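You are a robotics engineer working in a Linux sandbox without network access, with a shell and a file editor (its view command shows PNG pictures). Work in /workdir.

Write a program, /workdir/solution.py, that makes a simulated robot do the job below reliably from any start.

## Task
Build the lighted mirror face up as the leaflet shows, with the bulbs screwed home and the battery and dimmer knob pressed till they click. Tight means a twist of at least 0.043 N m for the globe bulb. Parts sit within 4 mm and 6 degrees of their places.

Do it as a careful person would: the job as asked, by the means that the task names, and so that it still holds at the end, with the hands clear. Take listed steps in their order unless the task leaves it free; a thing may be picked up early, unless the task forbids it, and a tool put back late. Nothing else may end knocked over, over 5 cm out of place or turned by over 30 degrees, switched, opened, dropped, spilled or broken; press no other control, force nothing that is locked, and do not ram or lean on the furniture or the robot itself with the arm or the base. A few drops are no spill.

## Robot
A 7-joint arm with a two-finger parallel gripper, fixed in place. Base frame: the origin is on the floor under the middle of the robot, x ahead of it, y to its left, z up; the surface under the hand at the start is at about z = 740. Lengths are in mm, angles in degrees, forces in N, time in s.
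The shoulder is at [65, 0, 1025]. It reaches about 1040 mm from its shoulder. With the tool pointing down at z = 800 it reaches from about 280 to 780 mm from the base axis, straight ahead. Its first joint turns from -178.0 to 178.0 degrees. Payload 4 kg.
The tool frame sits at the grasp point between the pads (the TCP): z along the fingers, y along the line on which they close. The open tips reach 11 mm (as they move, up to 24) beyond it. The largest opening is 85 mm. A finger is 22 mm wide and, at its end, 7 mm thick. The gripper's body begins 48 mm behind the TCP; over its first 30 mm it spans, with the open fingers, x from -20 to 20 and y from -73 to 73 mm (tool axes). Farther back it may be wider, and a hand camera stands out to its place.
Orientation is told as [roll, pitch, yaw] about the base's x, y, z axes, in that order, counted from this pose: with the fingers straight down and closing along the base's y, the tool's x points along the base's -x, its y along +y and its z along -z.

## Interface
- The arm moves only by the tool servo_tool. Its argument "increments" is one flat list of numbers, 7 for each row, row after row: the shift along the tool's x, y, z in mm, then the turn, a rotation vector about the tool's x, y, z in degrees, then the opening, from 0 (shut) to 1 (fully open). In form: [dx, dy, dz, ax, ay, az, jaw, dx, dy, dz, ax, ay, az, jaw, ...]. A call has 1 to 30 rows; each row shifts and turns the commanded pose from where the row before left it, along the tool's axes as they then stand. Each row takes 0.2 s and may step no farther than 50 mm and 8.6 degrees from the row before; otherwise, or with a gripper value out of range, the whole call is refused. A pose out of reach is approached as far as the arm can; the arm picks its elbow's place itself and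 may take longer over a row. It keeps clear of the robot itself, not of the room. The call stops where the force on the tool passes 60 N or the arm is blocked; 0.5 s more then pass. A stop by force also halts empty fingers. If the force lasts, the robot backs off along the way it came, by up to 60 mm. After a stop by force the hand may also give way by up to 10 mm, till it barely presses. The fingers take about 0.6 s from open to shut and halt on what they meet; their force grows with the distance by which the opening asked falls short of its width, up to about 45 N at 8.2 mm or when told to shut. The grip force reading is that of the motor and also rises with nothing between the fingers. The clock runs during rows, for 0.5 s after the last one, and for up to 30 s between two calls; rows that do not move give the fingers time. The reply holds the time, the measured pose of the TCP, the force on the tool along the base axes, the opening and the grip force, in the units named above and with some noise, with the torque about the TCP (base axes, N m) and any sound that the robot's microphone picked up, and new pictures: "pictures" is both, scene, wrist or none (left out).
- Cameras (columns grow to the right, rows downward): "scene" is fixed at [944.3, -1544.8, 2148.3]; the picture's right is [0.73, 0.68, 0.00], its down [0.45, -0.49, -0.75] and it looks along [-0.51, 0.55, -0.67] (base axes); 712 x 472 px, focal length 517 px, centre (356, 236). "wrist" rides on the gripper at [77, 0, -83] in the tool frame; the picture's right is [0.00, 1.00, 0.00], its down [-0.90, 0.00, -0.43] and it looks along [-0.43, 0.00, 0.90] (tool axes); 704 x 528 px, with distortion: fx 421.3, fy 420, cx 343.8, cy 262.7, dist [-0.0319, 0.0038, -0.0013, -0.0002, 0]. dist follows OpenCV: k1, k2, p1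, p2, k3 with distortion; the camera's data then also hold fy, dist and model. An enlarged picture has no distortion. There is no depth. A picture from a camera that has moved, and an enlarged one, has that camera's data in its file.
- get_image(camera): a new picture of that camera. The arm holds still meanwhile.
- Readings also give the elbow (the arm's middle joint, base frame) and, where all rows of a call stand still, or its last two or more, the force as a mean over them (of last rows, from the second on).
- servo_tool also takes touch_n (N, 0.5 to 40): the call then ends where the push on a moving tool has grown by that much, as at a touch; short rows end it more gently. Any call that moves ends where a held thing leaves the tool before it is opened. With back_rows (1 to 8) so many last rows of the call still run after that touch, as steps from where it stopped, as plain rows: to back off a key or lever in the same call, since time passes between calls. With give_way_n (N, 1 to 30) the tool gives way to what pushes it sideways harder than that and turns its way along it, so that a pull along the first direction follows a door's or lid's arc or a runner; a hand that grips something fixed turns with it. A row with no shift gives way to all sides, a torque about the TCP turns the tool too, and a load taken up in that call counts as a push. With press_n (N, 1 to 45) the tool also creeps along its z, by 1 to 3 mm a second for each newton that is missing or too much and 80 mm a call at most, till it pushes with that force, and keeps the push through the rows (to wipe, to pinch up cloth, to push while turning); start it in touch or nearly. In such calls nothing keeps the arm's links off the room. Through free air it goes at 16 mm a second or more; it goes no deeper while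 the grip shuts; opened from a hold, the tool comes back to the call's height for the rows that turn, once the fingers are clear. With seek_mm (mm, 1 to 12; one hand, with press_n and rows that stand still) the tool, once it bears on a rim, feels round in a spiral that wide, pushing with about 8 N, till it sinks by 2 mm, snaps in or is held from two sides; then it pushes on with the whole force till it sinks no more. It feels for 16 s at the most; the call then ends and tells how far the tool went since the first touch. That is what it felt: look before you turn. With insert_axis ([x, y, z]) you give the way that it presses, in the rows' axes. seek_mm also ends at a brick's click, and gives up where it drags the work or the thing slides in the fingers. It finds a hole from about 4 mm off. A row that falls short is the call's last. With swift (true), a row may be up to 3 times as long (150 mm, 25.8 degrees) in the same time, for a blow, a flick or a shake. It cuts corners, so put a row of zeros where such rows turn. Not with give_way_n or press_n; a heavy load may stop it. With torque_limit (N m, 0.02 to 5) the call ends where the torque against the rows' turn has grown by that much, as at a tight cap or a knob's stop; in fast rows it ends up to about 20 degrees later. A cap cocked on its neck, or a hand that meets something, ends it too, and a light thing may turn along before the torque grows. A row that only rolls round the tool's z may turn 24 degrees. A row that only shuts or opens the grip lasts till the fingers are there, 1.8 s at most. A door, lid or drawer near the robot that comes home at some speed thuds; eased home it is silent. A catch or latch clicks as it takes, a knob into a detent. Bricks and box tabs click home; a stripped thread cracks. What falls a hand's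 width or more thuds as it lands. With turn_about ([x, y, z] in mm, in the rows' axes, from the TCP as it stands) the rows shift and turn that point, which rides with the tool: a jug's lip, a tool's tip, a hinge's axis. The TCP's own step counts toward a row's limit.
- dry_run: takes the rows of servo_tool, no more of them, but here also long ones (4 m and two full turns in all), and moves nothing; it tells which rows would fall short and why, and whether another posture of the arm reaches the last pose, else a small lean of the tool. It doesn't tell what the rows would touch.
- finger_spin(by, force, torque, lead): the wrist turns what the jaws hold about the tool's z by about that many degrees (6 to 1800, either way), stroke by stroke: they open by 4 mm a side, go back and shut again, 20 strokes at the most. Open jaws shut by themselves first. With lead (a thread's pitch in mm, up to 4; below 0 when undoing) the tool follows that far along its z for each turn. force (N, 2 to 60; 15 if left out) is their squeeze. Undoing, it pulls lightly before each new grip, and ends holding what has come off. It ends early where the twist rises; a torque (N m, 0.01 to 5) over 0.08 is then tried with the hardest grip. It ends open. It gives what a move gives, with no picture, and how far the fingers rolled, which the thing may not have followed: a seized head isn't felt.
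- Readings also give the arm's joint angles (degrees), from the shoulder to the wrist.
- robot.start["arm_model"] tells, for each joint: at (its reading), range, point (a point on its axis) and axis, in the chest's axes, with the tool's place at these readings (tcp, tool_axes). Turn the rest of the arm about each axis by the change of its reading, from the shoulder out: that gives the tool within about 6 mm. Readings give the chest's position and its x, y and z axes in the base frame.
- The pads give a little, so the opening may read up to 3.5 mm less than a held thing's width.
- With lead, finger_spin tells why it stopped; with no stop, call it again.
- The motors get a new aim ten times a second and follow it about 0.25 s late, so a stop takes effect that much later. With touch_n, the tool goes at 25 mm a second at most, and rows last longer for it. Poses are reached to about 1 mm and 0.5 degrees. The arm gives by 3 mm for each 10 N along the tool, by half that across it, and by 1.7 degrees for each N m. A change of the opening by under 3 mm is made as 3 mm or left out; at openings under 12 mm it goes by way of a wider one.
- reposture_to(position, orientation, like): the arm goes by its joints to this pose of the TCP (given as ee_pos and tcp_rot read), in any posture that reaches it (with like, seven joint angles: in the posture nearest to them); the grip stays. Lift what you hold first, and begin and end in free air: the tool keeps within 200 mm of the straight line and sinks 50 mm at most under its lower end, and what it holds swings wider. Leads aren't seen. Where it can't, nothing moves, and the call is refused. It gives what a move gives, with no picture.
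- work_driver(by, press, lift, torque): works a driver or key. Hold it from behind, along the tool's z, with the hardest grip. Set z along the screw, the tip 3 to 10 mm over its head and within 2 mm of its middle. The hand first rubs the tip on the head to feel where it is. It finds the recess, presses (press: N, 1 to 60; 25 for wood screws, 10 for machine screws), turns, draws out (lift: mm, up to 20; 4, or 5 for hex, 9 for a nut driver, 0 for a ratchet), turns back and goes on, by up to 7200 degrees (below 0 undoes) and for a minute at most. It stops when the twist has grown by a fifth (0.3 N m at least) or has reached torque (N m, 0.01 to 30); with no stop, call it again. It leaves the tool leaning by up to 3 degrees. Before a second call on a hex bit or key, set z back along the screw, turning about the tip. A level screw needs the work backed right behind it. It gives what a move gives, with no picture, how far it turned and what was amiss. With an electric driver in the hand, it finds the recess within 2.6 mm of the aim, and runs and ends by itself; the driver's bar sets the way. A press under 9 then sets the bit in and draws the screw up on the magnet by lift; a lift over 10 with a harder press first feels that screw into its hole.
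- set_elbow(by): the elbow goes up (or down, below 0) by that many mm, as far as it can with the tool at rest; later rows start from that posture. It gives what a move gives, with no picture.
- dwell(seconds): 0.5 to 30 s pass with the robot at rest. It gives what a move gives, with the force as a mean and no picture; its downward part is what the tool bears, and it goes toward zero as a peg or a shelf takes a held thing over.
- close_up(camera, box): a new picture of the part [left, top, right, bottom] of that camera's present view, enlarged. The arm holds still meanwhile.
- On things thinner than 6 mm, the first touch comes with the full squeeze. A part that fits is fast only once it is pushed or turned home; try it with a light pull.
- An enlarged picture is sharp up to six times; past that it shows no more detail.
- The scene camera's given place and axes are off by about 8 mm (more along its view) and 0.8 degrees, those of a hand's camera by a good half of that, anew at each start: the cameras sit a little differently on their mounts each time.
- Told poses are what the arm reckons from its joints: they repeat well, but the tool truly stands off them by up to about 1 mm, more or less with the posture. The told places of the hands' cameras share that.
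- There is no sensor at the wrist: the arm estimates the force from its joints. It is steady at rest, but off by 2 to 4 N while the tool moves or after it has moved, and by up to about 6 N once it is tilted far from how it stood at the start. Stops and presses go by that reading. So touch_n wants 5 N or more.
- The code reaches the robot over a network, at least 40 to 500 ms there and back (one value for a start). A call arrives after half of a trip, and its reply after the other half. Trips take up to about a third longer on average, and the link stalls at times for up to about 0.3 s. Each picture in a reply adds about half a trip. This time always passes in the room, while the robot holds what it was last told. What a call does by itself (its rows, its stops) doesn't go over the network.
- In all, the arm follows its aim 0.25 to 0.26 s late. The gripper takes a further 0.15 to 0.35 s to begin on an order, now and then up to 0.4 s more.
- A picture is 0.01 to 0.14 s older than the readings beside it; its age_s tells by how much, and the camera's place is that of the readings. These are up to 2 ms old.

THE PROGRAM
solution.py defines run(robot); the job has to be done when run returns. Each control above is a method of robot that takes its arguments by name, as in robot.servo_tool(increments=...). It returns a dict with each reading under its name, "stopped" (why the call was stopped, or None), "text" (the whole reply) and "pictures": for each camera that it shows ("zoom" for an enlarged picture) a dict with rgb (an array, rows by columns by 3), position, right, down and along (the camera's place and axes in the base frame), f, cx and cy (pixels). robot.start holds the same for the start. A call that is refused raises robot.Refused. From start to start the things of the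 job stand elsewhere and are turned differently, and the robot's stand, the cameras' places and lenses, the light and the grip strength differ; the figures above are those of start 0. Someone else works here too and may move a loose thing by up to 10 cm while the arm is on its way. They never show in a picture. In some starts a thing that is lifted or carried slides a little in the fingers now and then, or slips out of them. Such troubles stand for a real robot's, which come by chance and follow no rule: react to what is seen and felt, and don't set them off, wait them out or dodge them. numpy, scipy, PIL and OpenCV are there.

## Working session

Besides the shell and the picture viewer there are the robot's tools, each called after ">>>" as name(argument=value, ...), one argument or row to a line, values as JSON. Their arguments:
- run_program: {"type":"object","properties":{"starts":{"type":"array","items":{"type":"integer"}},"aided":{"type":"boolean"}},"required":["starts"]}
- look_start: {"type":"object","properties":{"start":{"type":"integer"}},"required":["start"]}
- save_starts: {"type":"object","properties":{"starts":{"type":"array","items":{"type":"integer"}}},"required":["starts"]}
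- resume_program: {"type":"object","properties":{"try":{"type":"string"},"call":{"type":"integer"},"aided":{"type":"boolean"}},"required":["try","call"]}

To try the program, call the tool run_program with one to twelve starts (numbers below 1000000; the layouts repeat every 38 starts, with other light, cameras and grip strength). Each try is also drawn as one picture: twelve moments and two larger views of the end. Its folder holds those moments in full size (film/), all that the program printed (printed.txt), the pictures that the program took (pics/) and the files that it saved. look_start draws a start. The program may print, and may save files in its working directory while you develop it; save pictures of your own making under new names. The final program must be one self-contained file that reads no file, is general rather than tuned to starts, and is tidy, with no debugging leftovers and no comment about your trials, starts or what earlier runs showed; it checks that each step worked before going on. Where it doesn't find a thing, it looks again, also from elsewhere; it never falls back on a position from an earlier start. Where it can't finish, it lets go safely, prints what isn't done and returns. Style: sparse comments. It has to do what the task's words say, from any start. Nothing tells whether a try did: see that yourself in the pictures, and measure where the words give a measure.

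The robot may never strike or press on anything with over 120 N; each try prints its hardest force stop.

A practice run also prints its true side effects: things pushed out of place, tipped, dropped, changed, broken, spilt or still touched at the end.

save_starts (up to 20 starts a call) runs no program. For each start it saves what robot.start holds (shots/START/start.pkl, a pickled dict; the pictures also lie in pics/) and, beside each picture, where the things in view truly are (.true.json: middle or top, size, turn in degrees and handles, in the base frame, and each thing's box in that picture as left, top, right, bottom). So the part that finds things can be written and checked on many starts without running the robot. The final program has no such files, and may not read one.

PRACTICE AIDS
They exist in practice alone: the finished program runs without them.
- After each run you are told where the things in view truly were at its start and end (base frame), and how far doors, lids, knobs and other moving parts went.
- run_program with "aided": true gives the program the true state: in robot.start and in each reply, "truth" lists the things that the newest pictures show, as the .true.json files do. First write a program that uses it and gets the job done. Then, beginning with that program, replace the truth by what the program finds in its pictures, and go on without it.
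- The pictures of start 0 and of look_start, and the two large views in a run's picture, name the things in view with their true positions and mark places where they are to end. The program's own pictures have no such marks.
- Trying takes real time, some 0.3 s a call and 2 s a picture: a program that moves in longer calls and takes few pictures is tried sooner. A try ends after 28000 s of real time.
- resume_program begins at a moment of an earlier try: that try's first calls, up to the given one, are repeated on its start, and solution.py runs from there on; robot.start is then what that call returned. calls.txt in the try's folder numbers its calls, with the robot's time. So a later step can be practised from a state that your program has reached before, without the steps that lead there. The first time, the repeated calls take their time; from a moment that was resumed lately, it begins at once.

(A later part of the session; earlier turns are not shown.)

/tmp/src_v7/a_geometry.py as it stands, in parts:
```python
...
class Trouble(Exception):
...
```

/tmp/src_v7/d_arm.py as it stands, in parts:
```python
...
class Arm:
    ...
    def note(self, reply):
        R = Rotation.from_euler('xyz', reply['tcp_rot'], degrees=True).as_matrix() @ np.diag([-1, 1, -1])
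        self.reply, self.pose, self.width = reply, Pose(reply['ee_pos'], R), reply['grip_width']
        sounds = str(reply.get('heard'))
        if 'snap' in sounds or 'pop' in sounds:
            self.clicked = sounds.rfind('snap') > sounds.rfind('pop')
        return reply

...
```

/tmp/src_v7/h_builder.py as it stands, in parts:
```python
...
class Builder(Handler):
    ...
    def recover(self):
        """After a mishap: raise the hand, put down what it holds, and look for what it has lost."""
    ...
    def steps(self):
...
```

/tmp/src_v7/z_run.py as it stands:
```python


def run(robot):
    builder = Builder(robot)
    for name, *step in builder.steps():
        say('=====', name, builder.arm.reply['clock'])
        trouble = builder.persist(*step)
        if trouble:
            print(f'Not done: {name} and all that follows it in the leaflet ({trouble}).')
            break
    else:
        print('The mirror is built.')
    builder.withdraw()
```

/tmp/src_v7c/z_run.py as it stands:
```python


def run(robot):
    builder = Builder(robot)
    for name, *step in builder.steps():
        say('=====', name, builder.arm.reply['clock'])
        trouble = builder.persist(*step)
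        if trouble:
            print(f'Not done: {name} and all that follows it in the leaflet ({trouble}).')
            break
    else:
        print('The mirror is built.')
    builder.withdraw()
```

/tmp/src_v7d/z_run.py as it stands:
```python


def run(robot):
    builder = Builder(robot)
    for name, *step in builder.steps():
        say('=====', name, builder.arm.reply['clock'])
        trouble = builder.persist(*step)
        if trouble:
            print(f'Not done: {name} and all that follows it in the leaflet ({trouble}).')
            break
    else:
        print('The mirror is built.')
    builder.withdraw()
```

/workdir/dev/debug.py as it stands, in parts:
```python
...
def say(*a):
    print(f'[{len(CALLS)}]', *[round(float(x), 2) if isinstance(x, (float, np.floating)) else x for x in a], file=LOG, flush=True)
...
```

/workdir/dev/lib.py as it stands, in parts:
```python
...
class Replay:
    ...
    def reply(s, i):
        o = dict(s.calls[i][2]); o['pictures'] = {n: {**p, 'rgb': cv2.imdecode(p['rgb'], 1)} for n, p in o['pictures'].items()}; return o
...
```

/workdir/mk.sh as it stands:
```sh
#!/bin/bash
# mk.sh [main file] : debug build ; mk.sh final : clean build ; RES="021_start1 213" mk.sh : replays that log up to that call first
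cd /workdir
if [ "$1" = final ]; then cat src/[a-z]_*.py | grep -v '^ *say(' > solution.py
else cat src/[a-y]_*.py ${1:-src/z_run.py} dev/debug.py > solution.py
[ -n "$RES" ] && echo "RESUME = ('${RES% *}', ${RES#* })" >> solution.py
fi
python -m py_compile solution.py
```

>>> run_program(
  starts=[126,127,128,129,130,131,132,133,134,135,136,137],
)

```text
start 126: the program ran to its end; ended at 1330 s after 443 calls; force stops 0; side effects: none; picture: runs/052_start126/film.png
truly, at the start (base frame, mm): mirror housing middle [365.0, 436.0, 777.0], turned -45.0 degrees; mirror pane middle [139.0, 626.0, 771.0], turned -45.0 degrees; trim ring middle [200.0, 329.0, 751.0], turned 134.0 degrees; trim ring middle [448.0, 197.0, 753.0], turned 46.0 degrees; trim ring middle [425.0, 135.0, 753.0], turned -34.0 degrees; trim ring middle [646.0, 158.0, 753.0], turned 164.0 degrees; trim ring middle [548.0, 87.0, 753.0], turned 64.0 degrees; trim ring middle [473.0, 100.0, 753.0], turned -54.0 degrees; battery pack middle [331.0, 222.0, 754.0], turned 146.0 degrees; globe bulb middle [496.0, 305.0, 775.0], turned -45.0 degrees; globe bulb middle [545.0, 255.0, 775.0], turned -45.0 degrees; globe bulb middle [595.0, 206.0, 775.0], turned -45.0 degrees; globe bulb middle [545.0, 354.0, 775.0], turned -45.0 degrees; globe bulb middle [517.0, 172.0, 762.0], turned -49.0 degrees; globe bulb middle [579.0, 149.0, 762.0], turned 35.0 degrees; black dimmer knob middle [27.0, 501.0, 752.0], turned 167.0 degrees
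truly, at the end (base frame, mm): mirror housing middle [365.0, 436.0, 777.0], turned -45.0 degrees; mirror pane middle [365.0, 437.0, 787.0], turned -45.0 degrees; trim ring middle [339.0, 558.0, 796.0], turned 57.0 degrees; trim ring middle [440.0, 362.0, 796.0], turned -134.0 degrees; trim ring middle [488.0, 409.0, 796.0], turned 118.0 degrees; trim ring middle [392.0, 313.0, 796.0], turned -166.0 degrees; trim ring middle [243.0, 462.0, 796.0], turned -90.0 degrees; trim ring middle [291.0, 510.0, 796.0], turned -165.0 degrees; globe bulb middle [487.0, 409.0, 821.0], turned -90.0 degrees; globe bulb middle [439.0, 361.0, 821.0], turned 90.0 degrees; globe bulb middle [243.0, 462.0, 821.0], turned -76.0 degrees; globe bulb middle [391.0, 313.0, 821.0], turned 92.0 degrees; globe bulb middle [339.0, 558.0, 821.0], turned -40.0 degrees; globe bulb middle [291.0, 510.0, 821.0], turned -39.0 degrees; black dimmer knob middle [313.0, 383.0, 797.0], turned -88.0 degrees; project board middle [340.0, 411.0, 755.0], turned -45.0 degrees
The mirror is built.

start 127: the program ran to its end; ended at 1366 s after 579 calls; force stops 0; side effects: none; picture: runs/052_start127/film.png
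truly, at the start (base frame, mm): mirror housing middle [506.0, 506.0, 777.0], turned -45.0 degrees; mirror pane middle [280.0, 697.0, 771.0], turned -45.0 degrees; trim ring middle [588.0, 326.0, 753.0], turned -45.0 degrees; trim ring middle [651.0, 280.0, 753.0], turned 87.0 degrees; trim ring middle [684.0, 230.0, 753.0], turned -45.0 degrees; trim ring middle [322.0, 409.0, 750.0], turned -83.0 degrees; trim ring middle [573.0, 198.0, 753.0], turned 72.0 degrees; trim ring middle [636.0, 182.0, 753.0], turned -45.0 degrees; battery pack middle [465.0, 336.0, 754.0], turned -95.0 degrees; globe bulb middle [637.0, 375.0, 775.0], turned -45.0 degrees; globe bulb middle [538.0, 264.0, 762.0], turned 168.0 degrees; globe bulb middle [719.0, 172.0, 762.0], turned -42.0 degrees; globe bulb middle [841.0, 240.0, 761.0], turned -67.0 degrees; globe bulb middle [736.0, 375.0, 775.0], turned -45.0 degrees; globe bulb middle [902.0, 378.0, 756.0], turned 122.0 degrees
truly, at the end (base frame, mm): mirror housing middle [506.0, 504.0, 777.0], turned -45.0 degrees; mirror pane middle [506.0, 505.0, 787.0], turned -45.0 degrees; trim ring middle [581.0, 430.0, 796.0], turned 75.0 degrees; trim ring middle [385.0, 531.0, 796.0], turned -177.0 degrees; trim ring middle [532.0, 382.0, 796.0], turned 149.0 degrees; trim ring middle [481.0, 627.0, 796.0], turned -25.0 degrees; trim ring middle [629.0, 478.0, 796.0], turned -150.0 degrees; trim ring middle [432.0, 579.0, 796.0], turned -16.0 degrees; globe bulb middle [629.0, 477.0, 821.0], turned -86.0 degrees; globe bulb middle [532.0, 382.0, 821.0], turned -174.0 degrees; globe bulb middle [481.0, 627.0, 821.0], turned -166.0 degrees; globe bulb middle [580.0, 430.0, 821.0], turned -69.0 degrees; globe bulb middle [432.0,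 579.0, 821.0], turned 17.0 degrees; globe bulb middle [384.0, 531.0, 821.0], turned 101.0 degrees; black dimmer knob middle [454.0, 452.0, 797.0], turned 63.0 degrees; project board middle [482.0, 481.0, 755.0], turned -45.0 degrees
The mirror is built.

start 128: the program ran to its end; ended at 1155 s after 4310 calls; force stops 0; side effects: none; picture: runs/052_start128/film.png
truly, at the start (base frame, mm): mirror housing middle [365.0, 515.0, 777.0], turned -45.0 degrees; mirror pane middle [139.0, 708.0, 771.0], turned -45.0 degrees; trim ring middle [343.0, 357.0, 753.0], turned 49.0 degrees; trim ring middle [515.0, 270.0, 753.0], turned 103.0 degrees; trim ring middle [551.0, 171.0, 753.0], turned 19.0 degrees; trim ring middle [381.0, 299.0, 753.0], turned -140.0 degrees; trim ring middle [465.0, 180.0, 753.0], turned 112.0 degrees; trim ring middle [699.0, 317.0, 753.0], turned 52.0 degrees; battery pack middle [248.0, 413.0, 754.0], turned -144.0 degrees; globe bulb middle [495.0, 384.0, 775.0], turned -45.0 degrees; globe bulb middle [544.0, 334.0, 775.0], turned -45.0 degrees; globe bulb middle [614.0, 246.0, 762.0], turned 28.0 degrees; globe bulb middle [666.0, 432.0, 756.0], turned 1.0 degrees; globe bulb middle [594.0, 383.0, 775.0], turned -45.0 degrees; globe bulb middle [435.0, 254.0, 762.0], turned -104.0 degrees
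truly, at the end (base frame, mm): mirror housing middle [365.0, 516.0, 777.0], turned -45.0 degrees; mirror pane middle [139.0, 708.0, 771.0], turned -45.0 degrees; trim ring middle [343.0, 357.0, 753.0], turned 49.0 degrees; trim ring middle [515.0, 270.0, 753.0], turned 103.0 degrees; trim ring middle [551.0, 171.0, 753.0], turned 19.0 degrees; trim ring middle [381.0, 299.0, 753.0], turned -140.0 degrees; trim ring middle [465.0, 181.0, 753.0], turned 112.0 degrees; trim ring middle [699.0, 317.0, 753.0], turned 52.0 degrees; battery pack middle [372.0, 523.0, 776.0], turned -45.0 degrees; globe bulb middle [495.0, 384.0, 775.0], turned -45.0 degrees; globe bulb middle [544.0, 334.0, 775.0], turned -45.0 degrees; globe bulb middle [614.0, 246.0, 762.0], turned 28.0 degrees; globe bulb middle [666.0, 432.0, 756.0], turned 1.0 degrees; globe bulb middle [594.0, 383.0, 775.0], turned -45.0 degrees; globe bulb middle [435.0, 254.0, 762.0], turned -104.0 degrees; black dimmer knob middle [167.0, 484.0, 754.0], turned 170.0 degrees
Not done: the pane and all that follows it in the leaflet (no way to take the pane).

start 129: the program ran to its end; ended at 1388 s after 493 calls; force stops 0; side effects: none; picture: runs/052_start129/film.png
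truly, at the start (base frame, mm): mirror housing middle [259.0, 542.0, 777.0], turned -45.0 degrees; mirror pane middle [33.0, 733.0, 771.0], turned -45.0 degrees; trim ring middle [494.0, 211.0, 753.0], turned 0.0 degrees; trim ring middle [388.0, 313.0, 753.0], turned -45.0 degrees; trim ring middle [421.0, 233.0, 753.0], turned -71.0 degrees; trim ring middle [210.0, 305.0, 747.0], turned -151.0 degrees; trim ring middle [325.0, 246.0, 753.0], turned -30.0 degrees; trim ring middle [369.0, 188.0, 753.0], turned -154.0 degrees; battery pack middle [243.0, 363.0, 754.0], turned -53.0 degrees; globe bulb middle [390.0, 411.0, 775.0], turned -45.0 degrees; globe bulb middle [439.0, 361.0, 775.0], turned -45.0 degrees; globe bulb middle [568.0, 302.0, 762.0], turned -103.0 degrees; globe bulb middle [463.0, 490.0, 762.0], turned 140.0 degrees; globe bulb middle [549.0, 457.0, 756.0], turned 28.0 degrees; globe bulb middle [538.0, 361.0, 775.0], turned -45.0 degrees; black dimmer knob middle [137.0, 478.0, 754.0], turned 53.0 degrees
truly, at the end (base frame, mm): mirror housing middle [260.0, 542.0, 777.0], turned -45.0 degrees; mirror pane middle [260.0, 544.0, 787.0], turned -45.0 degrees; trim ring middle [286.0, 421.0, 796.0], turned 61.0 degrees; trim ring middle [334.0, 469.0, 796.0], turned 120.0 degrees; trim ring middle [137.0, 569.0, 796.0], turned 5.0 degrees; trim ring middle [382.0, 517.0, 796.0], turned 105.0 degrees; trim ring middle [185.0, 617.0, 796.0], turned -48.0 degrees; globe bulb middle [185.0, 616.0, 821.0], turned -58.0 degrees; globe bulb middle [233.0, 665.0, 821.0], turned 121.0 degrees; globe bulb middle [137.0, 568.0, 821.0], turned 113.0 degrees; globe bulb middle [286.0, 420.0, 821.0], turned 88.0 degrees; globe bulb middle [334.0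, 468.0, 821.0], turned -32.0 degrees; globe bulb middle [382.0, 517.0, 821.0], turned -74.0 degrees; black dimmer knob middle [207.0, 490.0, 797.0], turned 58.0 degrees; project board middle [234.0, 517.0, 755.0], turned -45.0 degrees; mirror leaflet middle [430.0, 729.0, 873.0], turned -44.0 degrees
The mirror is built.

start 130: the program ran to its end; ended at 1236 s after 607 calls; force stops 0; side effects: none; picture: runs/052_start130/film.png
truly, at the start (base frame, mm): mirror housing middle [330.0, 612.0, 777.0], turned -45.0 degrees; mirror pane middle [103.0, 803.0, 771.0], turned -45.0 degrees; trim ring middle [395.0, 413.0, 753.0], turned -179.0 degrees; trim ring middle [459.0, 384.0, 753.0], turned -45.0 degrees; trim ring middle [507.0, 336.0, 753.0], turned -45.0 degrees; trim ring middle [326.0, 398.0, 753.0], turned -119.0 degrees; trim ring middle [356.0, 351.0, 753.0], turned 51.0 degrees; trim ring middle [488.0, 238.0, 753.0], turned 177.0 degrees; battery pack middle [243.0, 483.0, 754.0], turned -45.0 degrees; globe bulb middle [423.0, 436.0, 762.0], turned -116.0 degrees; globe bulb middle [510.0, 432.0, 775.0], turned -45.0 degrees; globe bulb middle [589.0, 340.0, 762.0], turned -124.0 degrees; globe bulb middle [510.0, 531.0, 775.0], turned -45.0 degrees; globe bulb middle [614.0, 579.0, 756.0], turned -55.0 degrees; globe bulb middle [656.0, 444.0, 761.0], turned 82.0 degrees; black dimmer knob middle [168.0, 519.0, 754.0], turned -16.0 degrees
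truly, at the end (base frame, mm): mirror housing middle [332.0, 612.0, 777.0], turned -46.0 degrees; mirror pane middle [332.0, 613.0, 787.0], turned -46.0 degrees; trim ring middle [210.0, 640.0, 796.0], turned 120.0 degrees; trim ring middle [405.0, 538.0, 796.0], turned 105.0 degrees; trim ring middle [357.0, 490.0, 796.0], turned 89.0 degrees; trim ring middle [258.0, 688.0, 796.0], turned -16.0 degrees; trim ring middle [307.0, 734.0, 796.0], turned -9.0 degrees; trim ring middle [454.0, 584.0, 796.0], turned -107.0 degrees; globe bulb middle [454.0, 585.0, 821.0], turned -117.0 degrees; globe bulb middle [307.0, 735.0, 821.0], turned 78.0 degrees; globe bulb middle [210.0, 640.0, 821.0], turned -24.0 degrees; globe bulb middle [258.0, 687.0, 821.0], turned 125.0 degrees; globe bulb middle [614.0, 579.0, 756.0], turned -55.0 degrees; globe bulb middle [405.0, 537.0, 821.0], turned -78.0 degrees; black dimmer knob middle [169.0, 519.0, 754.0], turned -16.0 degrees; project board middle [305.0, 588.0, 755.0], turned -45.0 degrees
Not done: bulb 6 and all that follows it in the leaflet (no view of the bulb).

start 131: the program ran to its end; ended at 1296 s after 445 calls; force stops 0; side effects: none; picture: runs/052_start131/film.png
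truly, at the start (base frame, mm): mirror housing middle [353.0, 427.0, 777.0], turned -45.0 degrees; mirror pane middle [128.0, 620.0, 771.0], turned -45.0 degrees; trim ring middle [273.0, 278.0, 753.0], turned 0.0 degrees; trim ring middle [516.0, 181.0, 753.0], turned 46.0 degrees; trim ring middle [561.0, 133.0, 753.0], turned 85.0 degrees; trim ring middle [357.0, 219.0, 753.0], turned -159.0 degrees; trim ring middle [428.0, 137.0, 753.0], turned 153.0 degrees; trim ring middle [475.0, 77.0, 753.0], turned -147.0 degrees; battery pack middle [191.0, 378.0, 754.0], turned -96.0 degrees; globe bulb middle [483.0, 296.0, 775.0], turned -45.0 degrees; globe bulb middle [532.0, 246.0, 775.0], turned -45.0 degrees; globe bulb middle [581.0, 196.0, 775.0], turned -45.0 degrees; globe bulb middle [689.0, 173.0, 762.0], turned -15.0 degrees; globe bulb middle [611.0, 371.0, 756.0], turned 7.0 degrees; globe bulb middle [668.0, 265.0, 762.0], turned -70.0 degrees; black dimmer knob middle [92.0, 444.0, 754.0], turned 144.0 degrees
truly, at the end (base frame, mm): mirror housing middle [353.0, 427.0, 777.0], turned -45.0 degrees; mirror pane middle [354.0, 428.0, 787.0], turned -46.0 degrees; trim ring middle [328.0, 549.0, 796.0], turned -165.0 degrees; trim ring middle [231.0, 455.0, 796.0], turned 17.0 degrees; trim ring middle [379.0, 305.0, 796.0], turned 25.0 degrees; trim ring middle [476.0, 400.0, 796.0], turned -160.0 degrees; trim ring middle [280.0, 502.0, 796.0], turned -88.0 degrees; trim ring middle [427.0, 353.0, 796.0], turned 32.0 degrees; globe bulb middle [328.0, 550.0, 821.0], turned 106.0 degrees; globe bulb middle [475.0, 400.0, 821.0], turned 90.0 degrees; globe bulb middle [279.0, 502.0, 821.0], turned 115.0 degrees; globe bulb middle [427.0, 353.0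, 821.0], turned 73.0 degrees; globe bulb middle [379.0, 305.0, 821.0], turned 169.0 degrees; globe bulb middle [231.0, 454.0, 821.0], turned 20.0 degrees; black dimmer knob middle [301.0, 375.0, 797.0], turned -80.0 degrees; project board middle [328.0, 403.0, 755.0], turned -45.0 degrees
The mirror is built.

start 132: the program ran to its end; ended at 394 s after 411 calls; force stops 0; side effects: none; picture: runs/052_start132/film.png
truly, at the start (base frame, mm): mirror housing middle [471.0, 471.0, 777.0], turned -45.0 degrees; mirror pane middle [245.0, 662.0, 771.0], turned -45.0 degrees; trim ring middle [403.0, 256.0, 750.0], turned 107.0 degrees; trim ring middle [617.0, 235.0, 753.0], turned -39.0 degrees; trim ring middle [530.0, 231.0, 753.0], turned 142.0 degrees; trim ring middle [541.0, 114.0, 750.0], turned 7.0 degrees; trim ring middle [673.0, 150.0, 753.0], turned 129.0 degrees; trim ring middle [617.0, 98.0, 753.0], turned 140.0 degrees; battery pack middle [384.0, 342.0, 754.0], turned -45.0 degrees; globe bulb middle [602.0, 340.0, 775.0], turned -45.0 degrees; globe bulb middle [651.0, 291.0, 775.0], turned -45.0 degrees; globe bulb middle [723.0, 205.0, 766.0], turned 3.0 degrees; globe bulb middle [793.0, 260.0, 762.0], turned 150.0 degrees; globe bulb middle [701.0, 340.0, 775.0], turned -45.0 degrees; globe bulb middle [750.0, 291.0, 775.0], turned -45.0 degrees
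truly, at the end (base frame, mm): mirror housing middle [471.0, 471.0, 777.0], turned -45.0 degrees; mirror pane middle [245.0, 662.0, 771.0], turned -45.0 degrees; trim ring middle [403.0, 256.0, 750.0], turned 107.0 degrees; trim ring middle [617.0, 235.0, 753.0], turned -39.0 degrees; trim ring middle [530.0, 231.0, 753.0], turned 142.0 degrees; trim ring middle [541.0, 114.0, 750.0], turned 7.0 degrees; trim ring middle [673.0, 150.0, 753.0], turned 129.0 degrees; trim ring middle [617.0, 98.0, 753.0], turned 140.0 degrees; battery pack middle [578.0, 167.0, 754.0], turned 135.0 degrees; globe bulb middle [602.0, 340.0, 775.0], turned -45.0 degrees; globe bulb middle [651.0, 291.0, 775.0], turned -45.0 degrees; globe bulb middle [723.0, 205.0, 766.0], turned 3.0 degrees; globe bulb middle [793.0, 260.0, 762.0], turned 150.0 degrees; globe bulb middle [701.0, 340.0, 775.0], turned -45.0 degrees; globe bulb middle [750.0, 291.0, 775.0], turned -45.0 degrees; project board middle [446.0, 446.0, 755.0], turned -45.0 degrees
Not done: the battery and all that follows it in the leaflet (no way to put the battery in its place).

start 133: the program ran to its end; ended at 1365 s after 514 calls; force stops 0; side effects: none; picture: runs/052_start133/film.png
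truly, at the start (base frame, mm): mirror housing middle [436.0, 436.0, 777.0], turned -45.0 degrees; mirror pane middle [209.0, 626.0, 771.0], turned -45.0 degrees; trim ring middle [656.0, 96.0, 753.0], turned 59.0 degrees; trim ring middle [565.0, 207.0, 753.0], turned -45.0 degrees; trim ring middle [613.0, 159.0, 753.0], turned -45.0 degrees; trim ring middle [371.0, 221.0, 750.0], turned -176.0 degrees; trim ring middle [505.0, 164.0, 753.0], turned -165.0 degrees; trim ring middle [552.0, 95.0, 753.0], turned 53.0 degrees; battery pack middle [310.0, 327.0, 754.0], turned -58.0 degrees; globe bulb middle [510.0, 253.0, 762.0], turned -49.0 degrees; globe bulb middle [616.0, 255.0, 775.0], turned -45.0 degrees; globe bulb middle [665.0, 206.0, 775.0], turned -45.0 degrees; globe bulb middle [763.0, 310.0, 757.0], turned 46.0 degrees; globe bulb middle [665.0, 305.0, 775.0], turned -45.0 degrees; globe bulb middle [715.0, 255.0, 775.0], turned -45.0 degrees
truly, at the end (base frame, mm): mirror housing middle [436.0, 434.0, 777.0], turned -45.0 degrees; mirror pane middle [436.0, 435.0, 787.0], turned -45.0 degrees; trim ring middle [462.0, 312.0, 796.0], turned 164.0 degrees; trim ring middle [510.0, 359.0, 796.0], turned 90.0 degrees; trim ring middle [314.0, 460.0, 796.0], turned 45.0 degrees; trim ring middle [410.0, 556.0, 796.0], turned -135.0 degrees; trim ring middle [557.0, 408.0, 796.0], turned 15.0 degrees; trim ring middle [362.0, 509.0, 796.0], turned -141.0 degrees; globe bulb middle [313.0, 461.0, 821.0], turned 148.0 degrees; globe bulb middle [410.0, 556.0, 821.0], turned -28.0 degrees; globe bulb middle [558.0, 407.0, 821.0], turned -103.0 degrees; globe bulb middle [461.0, 312.0, 821.0], turned -71.0 degrees; globe bulb middle [362.0, 509.0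, 821.0], turned -43.0 degrees; globe bulb middle [510.0, 359.0, 821.0], turned 17.0 degrees; black dimmer knob middle [383.0, 382.0, 797.0], turned 86.0 degrees; project board middle [411.0, 411.0, 755.0], turned -45.0 degrees
The mirror is built.

start 134: the program ran to its end; ended at 1481 s after 597 calls; force stops 0; side effects: none; picture: runs/052_start134/film.png
truly, at the start (base frame, mm): mirror housing middle [330.0, 400.0, 777.0], turned -45.0 degrees; mirror pane middle [103.0, 591.0, 771.0], turned -45.0 degrees; trim ring middle [205.0, 291.0, 753.0], turned -32.0 degrees; trim ring middle [465.0, 182.0, 753.0], turned 20.0 degrees; trim ring middle [507.0, 124.0, 753.0], turned -45.0 degrees; trim ring middle [385.0, 221.0, 753.0], turned -6.0 degrees; trim ring middle [387.0, 105.0, 753.0], turned -161.0 degrees; trim ring middle [501.0, 51.0, 753.0], turned -58.0 degrees; battery pack middle [275.0, 186.0, 754.0], turned 30.0 degrees; globe bulb middle [576.0, 85.0, 762.0], turned -73.0 degrees; globe bulb middle [510.0, 220.0, 775.0], turned -45.0 degrees; globe bulb middle [559.0, 170.0, 775.0], turned -45.0 degrees; globe bulb middle [530.0, 395.0, 756.0], turned 36.0 degrees; globe bulb middle [559.0, 269.0, 775.0], turned -45.0 degrees; globe bulb middle [660.0, 309.0, 756.0], turned -61.0 degrees
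truly, at the end (base frame, mm): mirror housing middle [329.0, 395.0, 777.0], turned -45.0 degrees; mirror pane middle [330.0, 396.0, 787.0], turned -45.0 degrees; trim ring middle [303.0, 517.0, 796.0], turned 13.0 degrees; trim ring middle [207.0, 420.0, 796.0], turned 65.0 degrees; trim ring middle [357.0, 273.0, 796.0], turned 45.0 degrees; trim ring middle [255.0, 469.0, 796.0], turned -155.0 degrees; trim ring middle [452.0, 370.0, 796.0], turned -114.0 degrees; trim ring middle [404.0, 321.0, 796.0], turned -58.0 degrees; globe bulb middle [404.0, 322.0, 821.0], turned -47.0 degrees; globe bulb middle [452.0, 370.0, 821.0], turned 47.0 degrees; globe bulb middle [255.0, 469.0, 821.0], turned -73.0 degrees; globe bulb middle [302.0, 517.0, 821.0], turned 164.0 degrees; globe bulb middle [207.0, 421.0, 821.0], turned 32.0 degrees; globe bulb middle [356.0, 273.0, 821.0], turned 176.0 degrees; black dimmer knob middle [277.0, 343.0, 797.0], turned -59.0 degrees; project board middle [305.0, 376.0, 755.0], turned -45.0 degrees
The mirror is built.

start 135: the program ran to its end; ended at 1801 s after 752 calls; force stops 0; side effects: none; picture: runs/052_start135/film.png
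truly, at the start (base frame, mm): mirror housing middle [330.0, 612.0, 777.0], turned -45.0 degrees; mirror pane middle [103.0, 803.0, 771.0], turned -45.0 degrees; trim ring middle [308.0, 435.0, 753.0], turned 19.0 degrees; trim ring middle [459.0, 384.0, 753.0], turned -45.0 degrees; trim ring middle [530.0, 301.0, 753.0], turned 15.0 degrees; trim ring middle [290.0, 366.0, 750.0], turned 105.0 degrees; trim ring middle [382.0, 318.0, 753.0], turned -24.0 degrees; trim ring middle [456.0, 262.0, 753.0], turned -63.0 degrees; battery pack middle [192.0, 506.0, 754.0], turned 18.0 degrees; globe bulb middle [516.0, 233.0, 762.0], turned 36.0 degrees; globe bulb middle [510.0, 432.0, 775.0], turned -45.0 degrees; globe bulb middle [559.0, 383.0, 775.0], turned -45.0 degrees; globe bulb middle [656.0, 349.0, 762.0], turned 30.0 degrees; globe bulb middle [559.0, 482.0, 775.0], turned -45.0 degrees; globe bulb middle [609.0, 529.0, 756.0], turned -168.0 degrees; black dimmer knob middle [86.0, 582.0, 751.0], turned -107.0 degrees
truly, at the end (base frame, mm): mirror housing middle [331.0, 611.0, 777.0], turned -46.0 degrees; mirror pane middle [331.0, 612.0, 787.0], turned -46.0 degrees; trim ring middle [209.0, 639.0, 796.0], turned 151.0 degrees; trim ring middle [404.0, 537.0, 796.0], turned 119.0 degrees; trim ring middle [356.0, 489.0, 796.0], turned -150.0 degrees; trim ring middle [258.0, 687.0, 796.0], turned -26.0 degrees; trim ring middle [454.0, 584.0, 796.0], turned 72.0 degrees; globe bulb middle [356.0, 489.0, 821.0], turned 28.0 degrees; globe bulb middle [306.0, 734.0, 821.0], turned 19.0 degrees; globe bulb middle [258.0, 686.0, 821.0], turned 138.0 degrees; globe bulb middle [453.0, 584.0, 821.0], turned 157.0 degrees; globe bulb middle [209.0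, 639.0, 821.0], turned -14.0 degrees; globe bulb middle [405.0, 536.0, 821.0], turned -131.0 degrees; black dimmer knob middle [278.0, 560.0, 797.0], turned -179.0 degrees; project board middle [305.0, 588.0, 755.0], turned -45.0 degrees; mirror leaflet middle [463.0, 841.0, 873.0], turned -52.0 degrees
The mirror is built.

start 136: the program ran to its end; ended at 1623 s after 706 calls; force stops 0; side effects: none; picture: runs/052_start136/film.png
truly, at the start (base frame, mm): mirror housing middle [365.0, 365.0, 777.0], turned -45.0 degrees; mirror pane middle [139.0, 556.0, 771.0], turned -45.0 degrees; trim ring middle [406.0, 41.0, 750.0], turned 153.0 degrees; trim ring middle [566.0, 33.0, 753.0], turned -152.0 degrees; trim ring middle [523.0, 86.0, 753.0], turned 53.0 degrees; trim ring middle [317.0, 128.0, 750.0], turned -129.0 degrees; trim ring middle [455.0, 163.0, 753.0], turned -46.0 degrees; trim ring middle [494.0, 40.0, 753.0], turned -45.0 degrees; battery pack middle [231.0, 288.0, 754.0], turned 41.0 degrees; globe bulb middle [355.0, 91.0, 756.0], turned 143.0 degrees; globe bulb middle [545.0, 185.0, 775.0], turned -45.0 degrees; globe bulb middle [595.0, 135.0, 775.0], turned -45.0 degrees; globe bulb middle [564.0, 315.0, 762.0], turned 160.0 degrees; globe bulb middle [595.0, 234.0, 775.0], turned -45.0 degrees; globe bulb middle [675.0, 162.0, 762.0], turned -152.0 degrees; project board middle [340.0, 340.0, 755.0], turned -45.0 degrees
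truly, at the end (base frame, mm): mirror housing middle [363.0, 361.0, 777.0], turned -46.0 degrees; mirror pane middle [363.0, 361.0, 787.0], turned -46.0 degrees; trim ring middle [484.0, 333.0, 796.0], turned 164.0 degrees; trim ring middle [387.0, 238.0, 796.0], turned 26.0 degrees; trim ring middle [240.0, 389.0, 796.0], turned 128.0 degrees; trim ring middle [338.0, 484.0, 796.0], turned 15.0 degrees; trim ring middle [289.0, 437.0, 796.0], turned -10.0 degrees; trim ring middle [435.0, 285.0, 796.0], turned 93.0 degrees; globe bulb middle [436.0, 286.0, 821.0], turned -124.0 degrees; globe bulb middle [339.0, 484.0, 821.0], turned 100.0 degrees; globe bulb middle [484.0, 333.0, 821.0], turned -45.0 degrees; globe bulb middle [241.0, 390.0, 821.0], turned 78.0 degrees; globe bulb middle [290.0, 437.0, 821.0], turned -75.0 degrees; globe bulb middle [387.0, 239.0, 821.0], turned 84.0 degrees; black dimmer knob middle [309.0, 310.0, 797.0], turned 166.0 degrees; project board middle [340.0, 340.0, 755.0], turned -45.0 degrees
The mirror is built.

start 137: the program ran to its end; ended at 1340 s after 433 calls; force stops 0; side effects: none; picture: runs/052_start137/film.png
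truly, at the start (base frame, mm): mirror housing middle [471.0, 471.0, 777.0], turned -45.0 degrees; mirror pane middle [245.0, 662.0, 771.0], turned -45.0 degrees; trim ring middle [552.0, 291.0, 753.0], turned -45.0 degrees; trim ring middle [600.0, 243.0, 753.0], turned -45.0 degrees; trim ring middle [648.0, 194.0, 753.0], turned -45.0 degrees; trim ring middle [477.0, 218.0, 753.0], turned 117.0 degrees; trim ring middle [730.0, 192.0, 753.0], turned -42.0 degrees; trim ring middle [605.0, 97.0, 753.0], turned -76.0 degrees; battery pack middle [433.0, 298.0, 754.0], turned 124.0 degrees; globe bulb middle [526.0, 106.0, 755.0], turned -143.0 degrees; globe bulb middle [651.0, 291.0, 775.0], turned -45.0 degrees; globe bulb middle [691.0, 144.0, 762.0], turned -63.0 degrees; globe bulb middle [816.0, 245.0, 762.0], turned 2.0 degrees; globe bulb middle [701.0, 340.0, 775.0], turned -45.0 degrees; globe bulb middle [750.0, 291.0, 775.0], turned -45.0 degrees; black dimmer knob middle [238.0, 467.0, 754.0], turned 45.0 degrees
truly, at the end (base frame, mm): mirror housing middle [471.0, 470.0, 777.0], turned -45.0 degrees; mirror pane middle [471.0, 471.0, 787.0], turned -45.0 degrees; trim ring middle [397.0, 544.0, 796.0], turned 29.0 degrees; trim ring middle [545.0, 396.0, 796.0], turned 75.0 degrees; trim ring middle [349.0, 497.0, 796.0], turned 120.0 degrees; trim ring middle [445.0, 592.0, 796.0], turned -168.0 degrees; trim ring middle [496.0, 347.0, 796.0], turned 12.0 degrees; trim ring middle [593.0, 443.0, 796.0], turned -31.0 degrees; globe bulb middle [445.0, 592.0, 821.0], turned 153.0 degrees; globe bulb middle [397.0, 544.0, 821.0], turned -59.0 degrees; globe bulb middle [593.0, 443.0, 821.0], turned -70.0 degrees; globe bulb middle [497.0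, 347.0, 821.0], turned -45.0 degrees; globe bulb middle [545.0, 395.0, 821.0], turned -14.0 degrees; globe bulb middle [349.0, 497.0, 821.0], turned -58.0 degrees; black dimmer knob middle [418.0, 418.0, 797.0], turned -136.0 degrees; project board middle [446.0, 446.0, 755.0], turned -45.0 degrees
The mirror is built.
```

```bash
cd /workdir; ls runs/052_start128 runs/052_start132; for s in 128 132; do echo == $s; awk '{print $4}' runs/052_start$s/calls.txt | uniq -c | head -90 | awk '{printf "%s%s ", substr($2,1,1), $1} END {print ""}'; done; head -c 600 runs/052_start132/calls.txt
```

```text
runs/052_start128:
calls.txt
film
film.png
pics
printed.txt
solution.py

runs/052_start132:
calls.txt
film
film.png
pics
printed.txt
solution.py
== 128
d1 s1 g1 d1 s1 g1 d1 s1 g1 d1 s1 g1 d1 s1 g1 d1 s1 g1 d1 s1 g1 d1 s1 g1 d1 s1 g1 d1 s1 g1 d1 s1 g1 d9 s1 g1 d5 s1 g1 d1 s1 g1 d1 s1 g1 d1 s1 g1 d1 s1 g1 d1 s1 g1 s4 d1 s1 g1 d1 s1 g1 s14 g1 d4 s1 g1 d1 s1 g1 d520 s1 d1 s1 g1 d1 s1 g1 d520 s1 d1 s1 g1 d1 s1 g1 d520 s1 d1 s1 g1 
== 132
d1 s1 g1 d12 s2 d1 s1 g1 d13 s1 g1 d17 s1 g1 s1 d1 s1 g1 d13 s1 g1 d17 s1 g1 s1 d1 s1 g1 d9 s1 g1 d2 s1 g1 d17 s1 g1 d17 s1 g1 d1 s1 g1 d1 s1 g1 d1 s1 g1 d1 s1 g1 d5 s1 g1 d17 s1 g1 s4 d6 s1 d1 s1 g1 s5 d1 s1 g1 s1 g1 d1 s1 g1 s4 d7 s1 d1 s1 g1 s4 d1 s1 g1 s1 g1 d1 s1 g1 s4 d7 
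1 0.2 s dry_run
2 4.6 s servo_tool
3 4.9 s get_image
4 5.9 s dry_run
5 6.2 s dry_run
6 6.5 s dry_run
7 6.8 s dry_run
8 7.1 s dry_run
9 7.3 s dry_run
10 7.7 s dry_run
11 7.9 s dry_run
12 8.2 s dry_run
13 8.5 s dry_run
14 8.7 s dry_run
15 9.0 s dry_run
16 13.3 s servo_tool
17 14.8 s servo_tool
18 15.1 s dry_run
19 18.3 s servo_tool
20 18.6 s get_image
21 19.6 s dry_run
22 19.9 s dry_run
23 20.2 s dry_run
24 20.4 s dry_run
25 20.7 s dry_run
26 21.0 s dry_run
27 21.2 s dry_run
28 21.5 s dry_run
29 21.8 s dry_run
30 22.1 s dry_run
31 22.4 s dry_run
32 22.6 s dry_run
33 22.9 s dry_run
34 24.6 s serv
```

View /workdir/runs/052_start132/film.png

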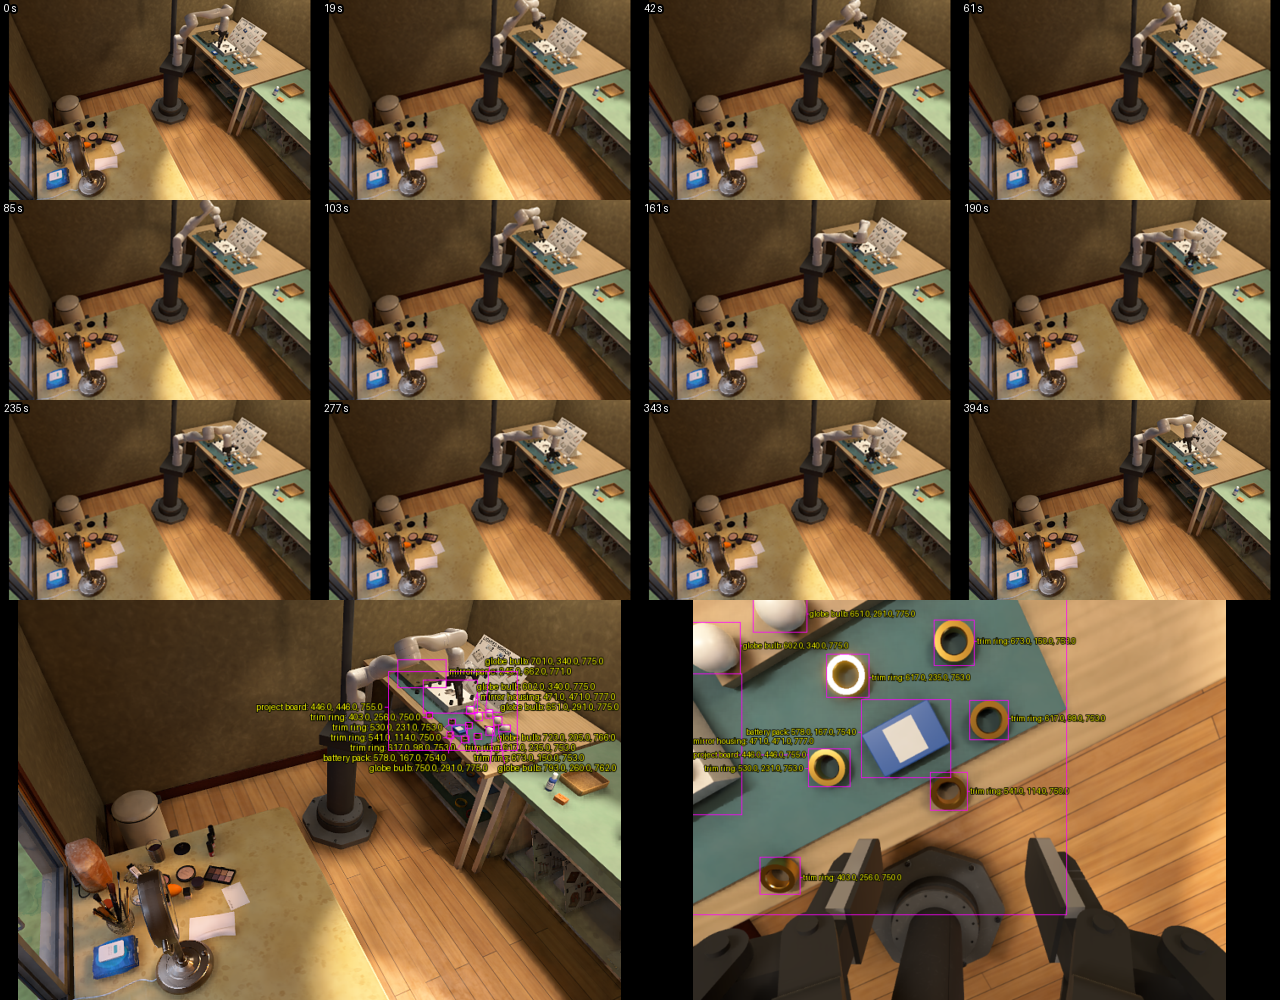

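```bash
cd /workdir && awk '{print $4}' runs/052_start130/calls.txt | uniq -c | tail -50 | awk '{printf "%s%s ", substr($2,1,1), $1} END {print ""}'; cat > dev/posture.py <<'E'
def run(robot):
    b=Builder(robot); plain=Arm.reaches; seen={'n':0}
    def reaches(s,path):
        seen['n']+=1
        if seen['n']>60: raise Trouble('many dry runs')
        ok=plain(s,path)
        if ok: seen['n']=0
        elif seen['n'] in (1,4,12,30) and CALLS[-1][0]=='dry_run' and CALLS[-1][2]: say('DRY',seen['n'],s.reply['joint angles'],s.reply['elbow'],CALLS[-1][2]['text'][:420].replace('\n',' '))
        return ok
    Arm.reaches=reaches
    for name,*step in b.steps():
        if name=='ring 1': break
        say('=====',name)
        for k in range(3):
            try:
                step[0](*step[1:]); break
            except Trouble as t:
                seen['n']=0
                say('TROUBLE',t,b.arm.reply['joint angles'],b.arm.reply['elbow'])
                b.arm.note(robot.set_elbow(by=400)); say('ELBOW',b.arm.reply['joint angles'],b.arm.reply['elbow'],b.arm.reply['stopped'],b.arm.reply['text'][:150].replace('\n',' '))
                b.recover()
        else: return
        if name=='the battery' and k: return
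E
./mk.sh dev/posture.py
```

```text
g1 d1 s1 g1 s4 d1 s1 g1 d1 s1 g1 s5 g1 d1 s2 f4 s1 g1 d1 s1 g1 s1 d1 s1 g1 s1 d1 s1 g1 s1 d1 s1 g1 s1 d1 s1 g1 s1 d1 s1 g1 s1 d1 s1 g1 s1 d1 s1 g1 s1 
```

>>> run_program(
  starts=[128,132],
  aided=true,
)

```text
start 128: the program ran to its end; ended at 213 s after 303 calls; force stops 0; side effects: none; picture: runs/053_start128/film.png
truly, at the start (base frame, mm): mirror housing middle [365.0, 515.0, 777.0], turned -45.0 degrees; mirror pane middle [139.0, 708.0, 771.0], turned -45.0 degrees; trim ring middle [343.0, 357.0, 753.0], turned 49.0 degrees; trim ring middle [515.0, 270.0, 753.0], turned 103.0 degrees; trim ring middle [551.0, 171.0, 753.0], turned 19.0 degrees; trim ring middle [381.0, 299.0, 753.0], turned -140.0 degrees; trim ring middle [465.0, 180.0, 753.0], turned 112.0 degrees; trim ring middle [699.0, 317.0, 753.0], turned 52.0 degrees; battery pack middle [248.0, 413.0, 754.0], turned -144.0 degrees; globe bulb middle [495.0, 384.0, 775.0], turned -45.0 degrees; globe bulb middle [544.0, 334.0, 775.0], turned -45.0 degrees; globe bulb middle [614.0, 246.0, 762.0], turned 28.0 degrees; globe bulb middle [666.0, 432.0, 756.0], turned 1.0 degrees; globe bulb middle [594.0, 383.0, 775.0], turned -45.0 degrees; globe bulb middle [435.0, 254.0, 762.0], turned -104.0 degrees
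truly, at the end (base frame, mm): mirror housing middle [365.0, 516.0, 777.0], turned -45.0 degrees; mirror pane middle [140.0, 708.0, 771.0], turned -45.0 degrees; trim ring middle [343.0, 357.0, 753.0], turned 49.0 degrees; trim ring middle [515.0, 270.0, 753.0], turned 103.0 degrees; trim ring middle [551.0, 171.0, 753.0], turned 19.0 degrees; trim ring middle [381.0, 299.0, 753.0], turned -140.0 degrees; trim ring middle [466.0, 180.0, 753.0], turned 112.0 degrees; trim ring middle [699.0, 317.0, 753.0], turned 52.0 degrees; battery pack middle [373.0, 523.0, 776.0], turned -45.0 degrees; globe bulb middle [495.0, 384.0, 775.0], turned -45.0 degrees; globe bulb middle [544.0, 334.0, 775.0], turned -45.0 degrees; globe bulb middle [614.0, 246.0, 762.0], turned 28.0 degrees; globe bulb middle [666.0, 432.0, 756.0], turned 1.0 degrees; globe bulb middle [594.0, 383.0, 775.0], turned -45.0 degrees; globe bulb middle [435.0, 254.0, 762.0], turned -104.0 degrees; black dimmer knob middle [167.0, 484.0, 754.0], turned 170.0 degrees

start 132: the program ran to its end; ended at 63 s after 96 calls; force stops 0; side effects: none; picture: runs/053_start132/film.png
truly, at the start (base frame, mm): mirror housing middle [471.0, 471.0, 777.0], turned -45.0 degrees; mirror pane middle [245.0, 662.0, 771.0], turned -45.0 degrees; trim ring middle [403.0, 256.0, 750.0], turned 107.0 degrees; trim ring middle [617.0, 235.0, 753.0], turned -39.0 degrees; trim ring middle [530.0, 231.0, 753.0], turned 142.0 degrees; trim ring middle [541.0, 114.0, 750.0], turned 7.0 degrees; trim ring middle [673.0, 150.0, 753.0], turned 129.0 degrees; trim ring middle [617.0, 98.0, 753.0], turned 140.0 degrees; battery pack middle [384.0, 342.0, 754.0], turned -45.0 degrees; globe bulb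 middle [602.0, 340.0, 775.0], turned -45.0 degrees; globe bulb middle [651.0, 291.0, 775.0], turned -45.0 degrees; globe bulb middle [723.0, 205.0, 766.0], turned 3.0 degrees; globe bulb middle [793.0, 260.0, 762.0], turned 150.0 degrees; globe bulb middle [701.0, 340.0, 775.0], turned -45.0 degrees; globe bulb middle [750.0, 291.0, 775.0], turned -45.0 degrees
truly, at the end (base frame, mm): mirror housing middle [471.0, 471.0, 777.0], turned -45.0 degrees; mirror pane middle [245.0, 662.0, 771.0], turned -45.0 degrees; trim ring middle [403.0, 256.0, 750.0], turned 107.0 degrees; trim ring middle [617.0, 235.0, 753.0], turned -39.0 degrees; trim ring middle [530.0, 231.0, 753.0], turned 142.0 degrees; trim ring middle [541.0, 114.0, 750.0], turned 7.0 degrees; trim ring middle [673.0, 150.0, 753.0], turned 129.0 degrees; trim ring middle [617.0, 98.0, 753.0], turned 140.0 degrees; battery pack middle [384.0, 342.0, 754.0], turned -45.0 degrees; globe bulb middle [602.0, 340.0, 775.0], turned -45.0 degrees; globe bulb middle [651.0, 291.0, 775.0], turned -45.0 degrees; globe bulb middle [723.0, 205.0, 766.0], turned 3.0 degrees; globe bulb middle [793.0, 260.0, 762.0], turned 150.0 degrees; globe bulb middle [701.0, 340.0, 775.0], turned -45.0 degrees; globe bulb middle [750.0, 291.0, 775.0], turned -45.0 degrees; black dimmer knob middle [287.0, 462.0, 754.0], turned -133.0 degrees
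```

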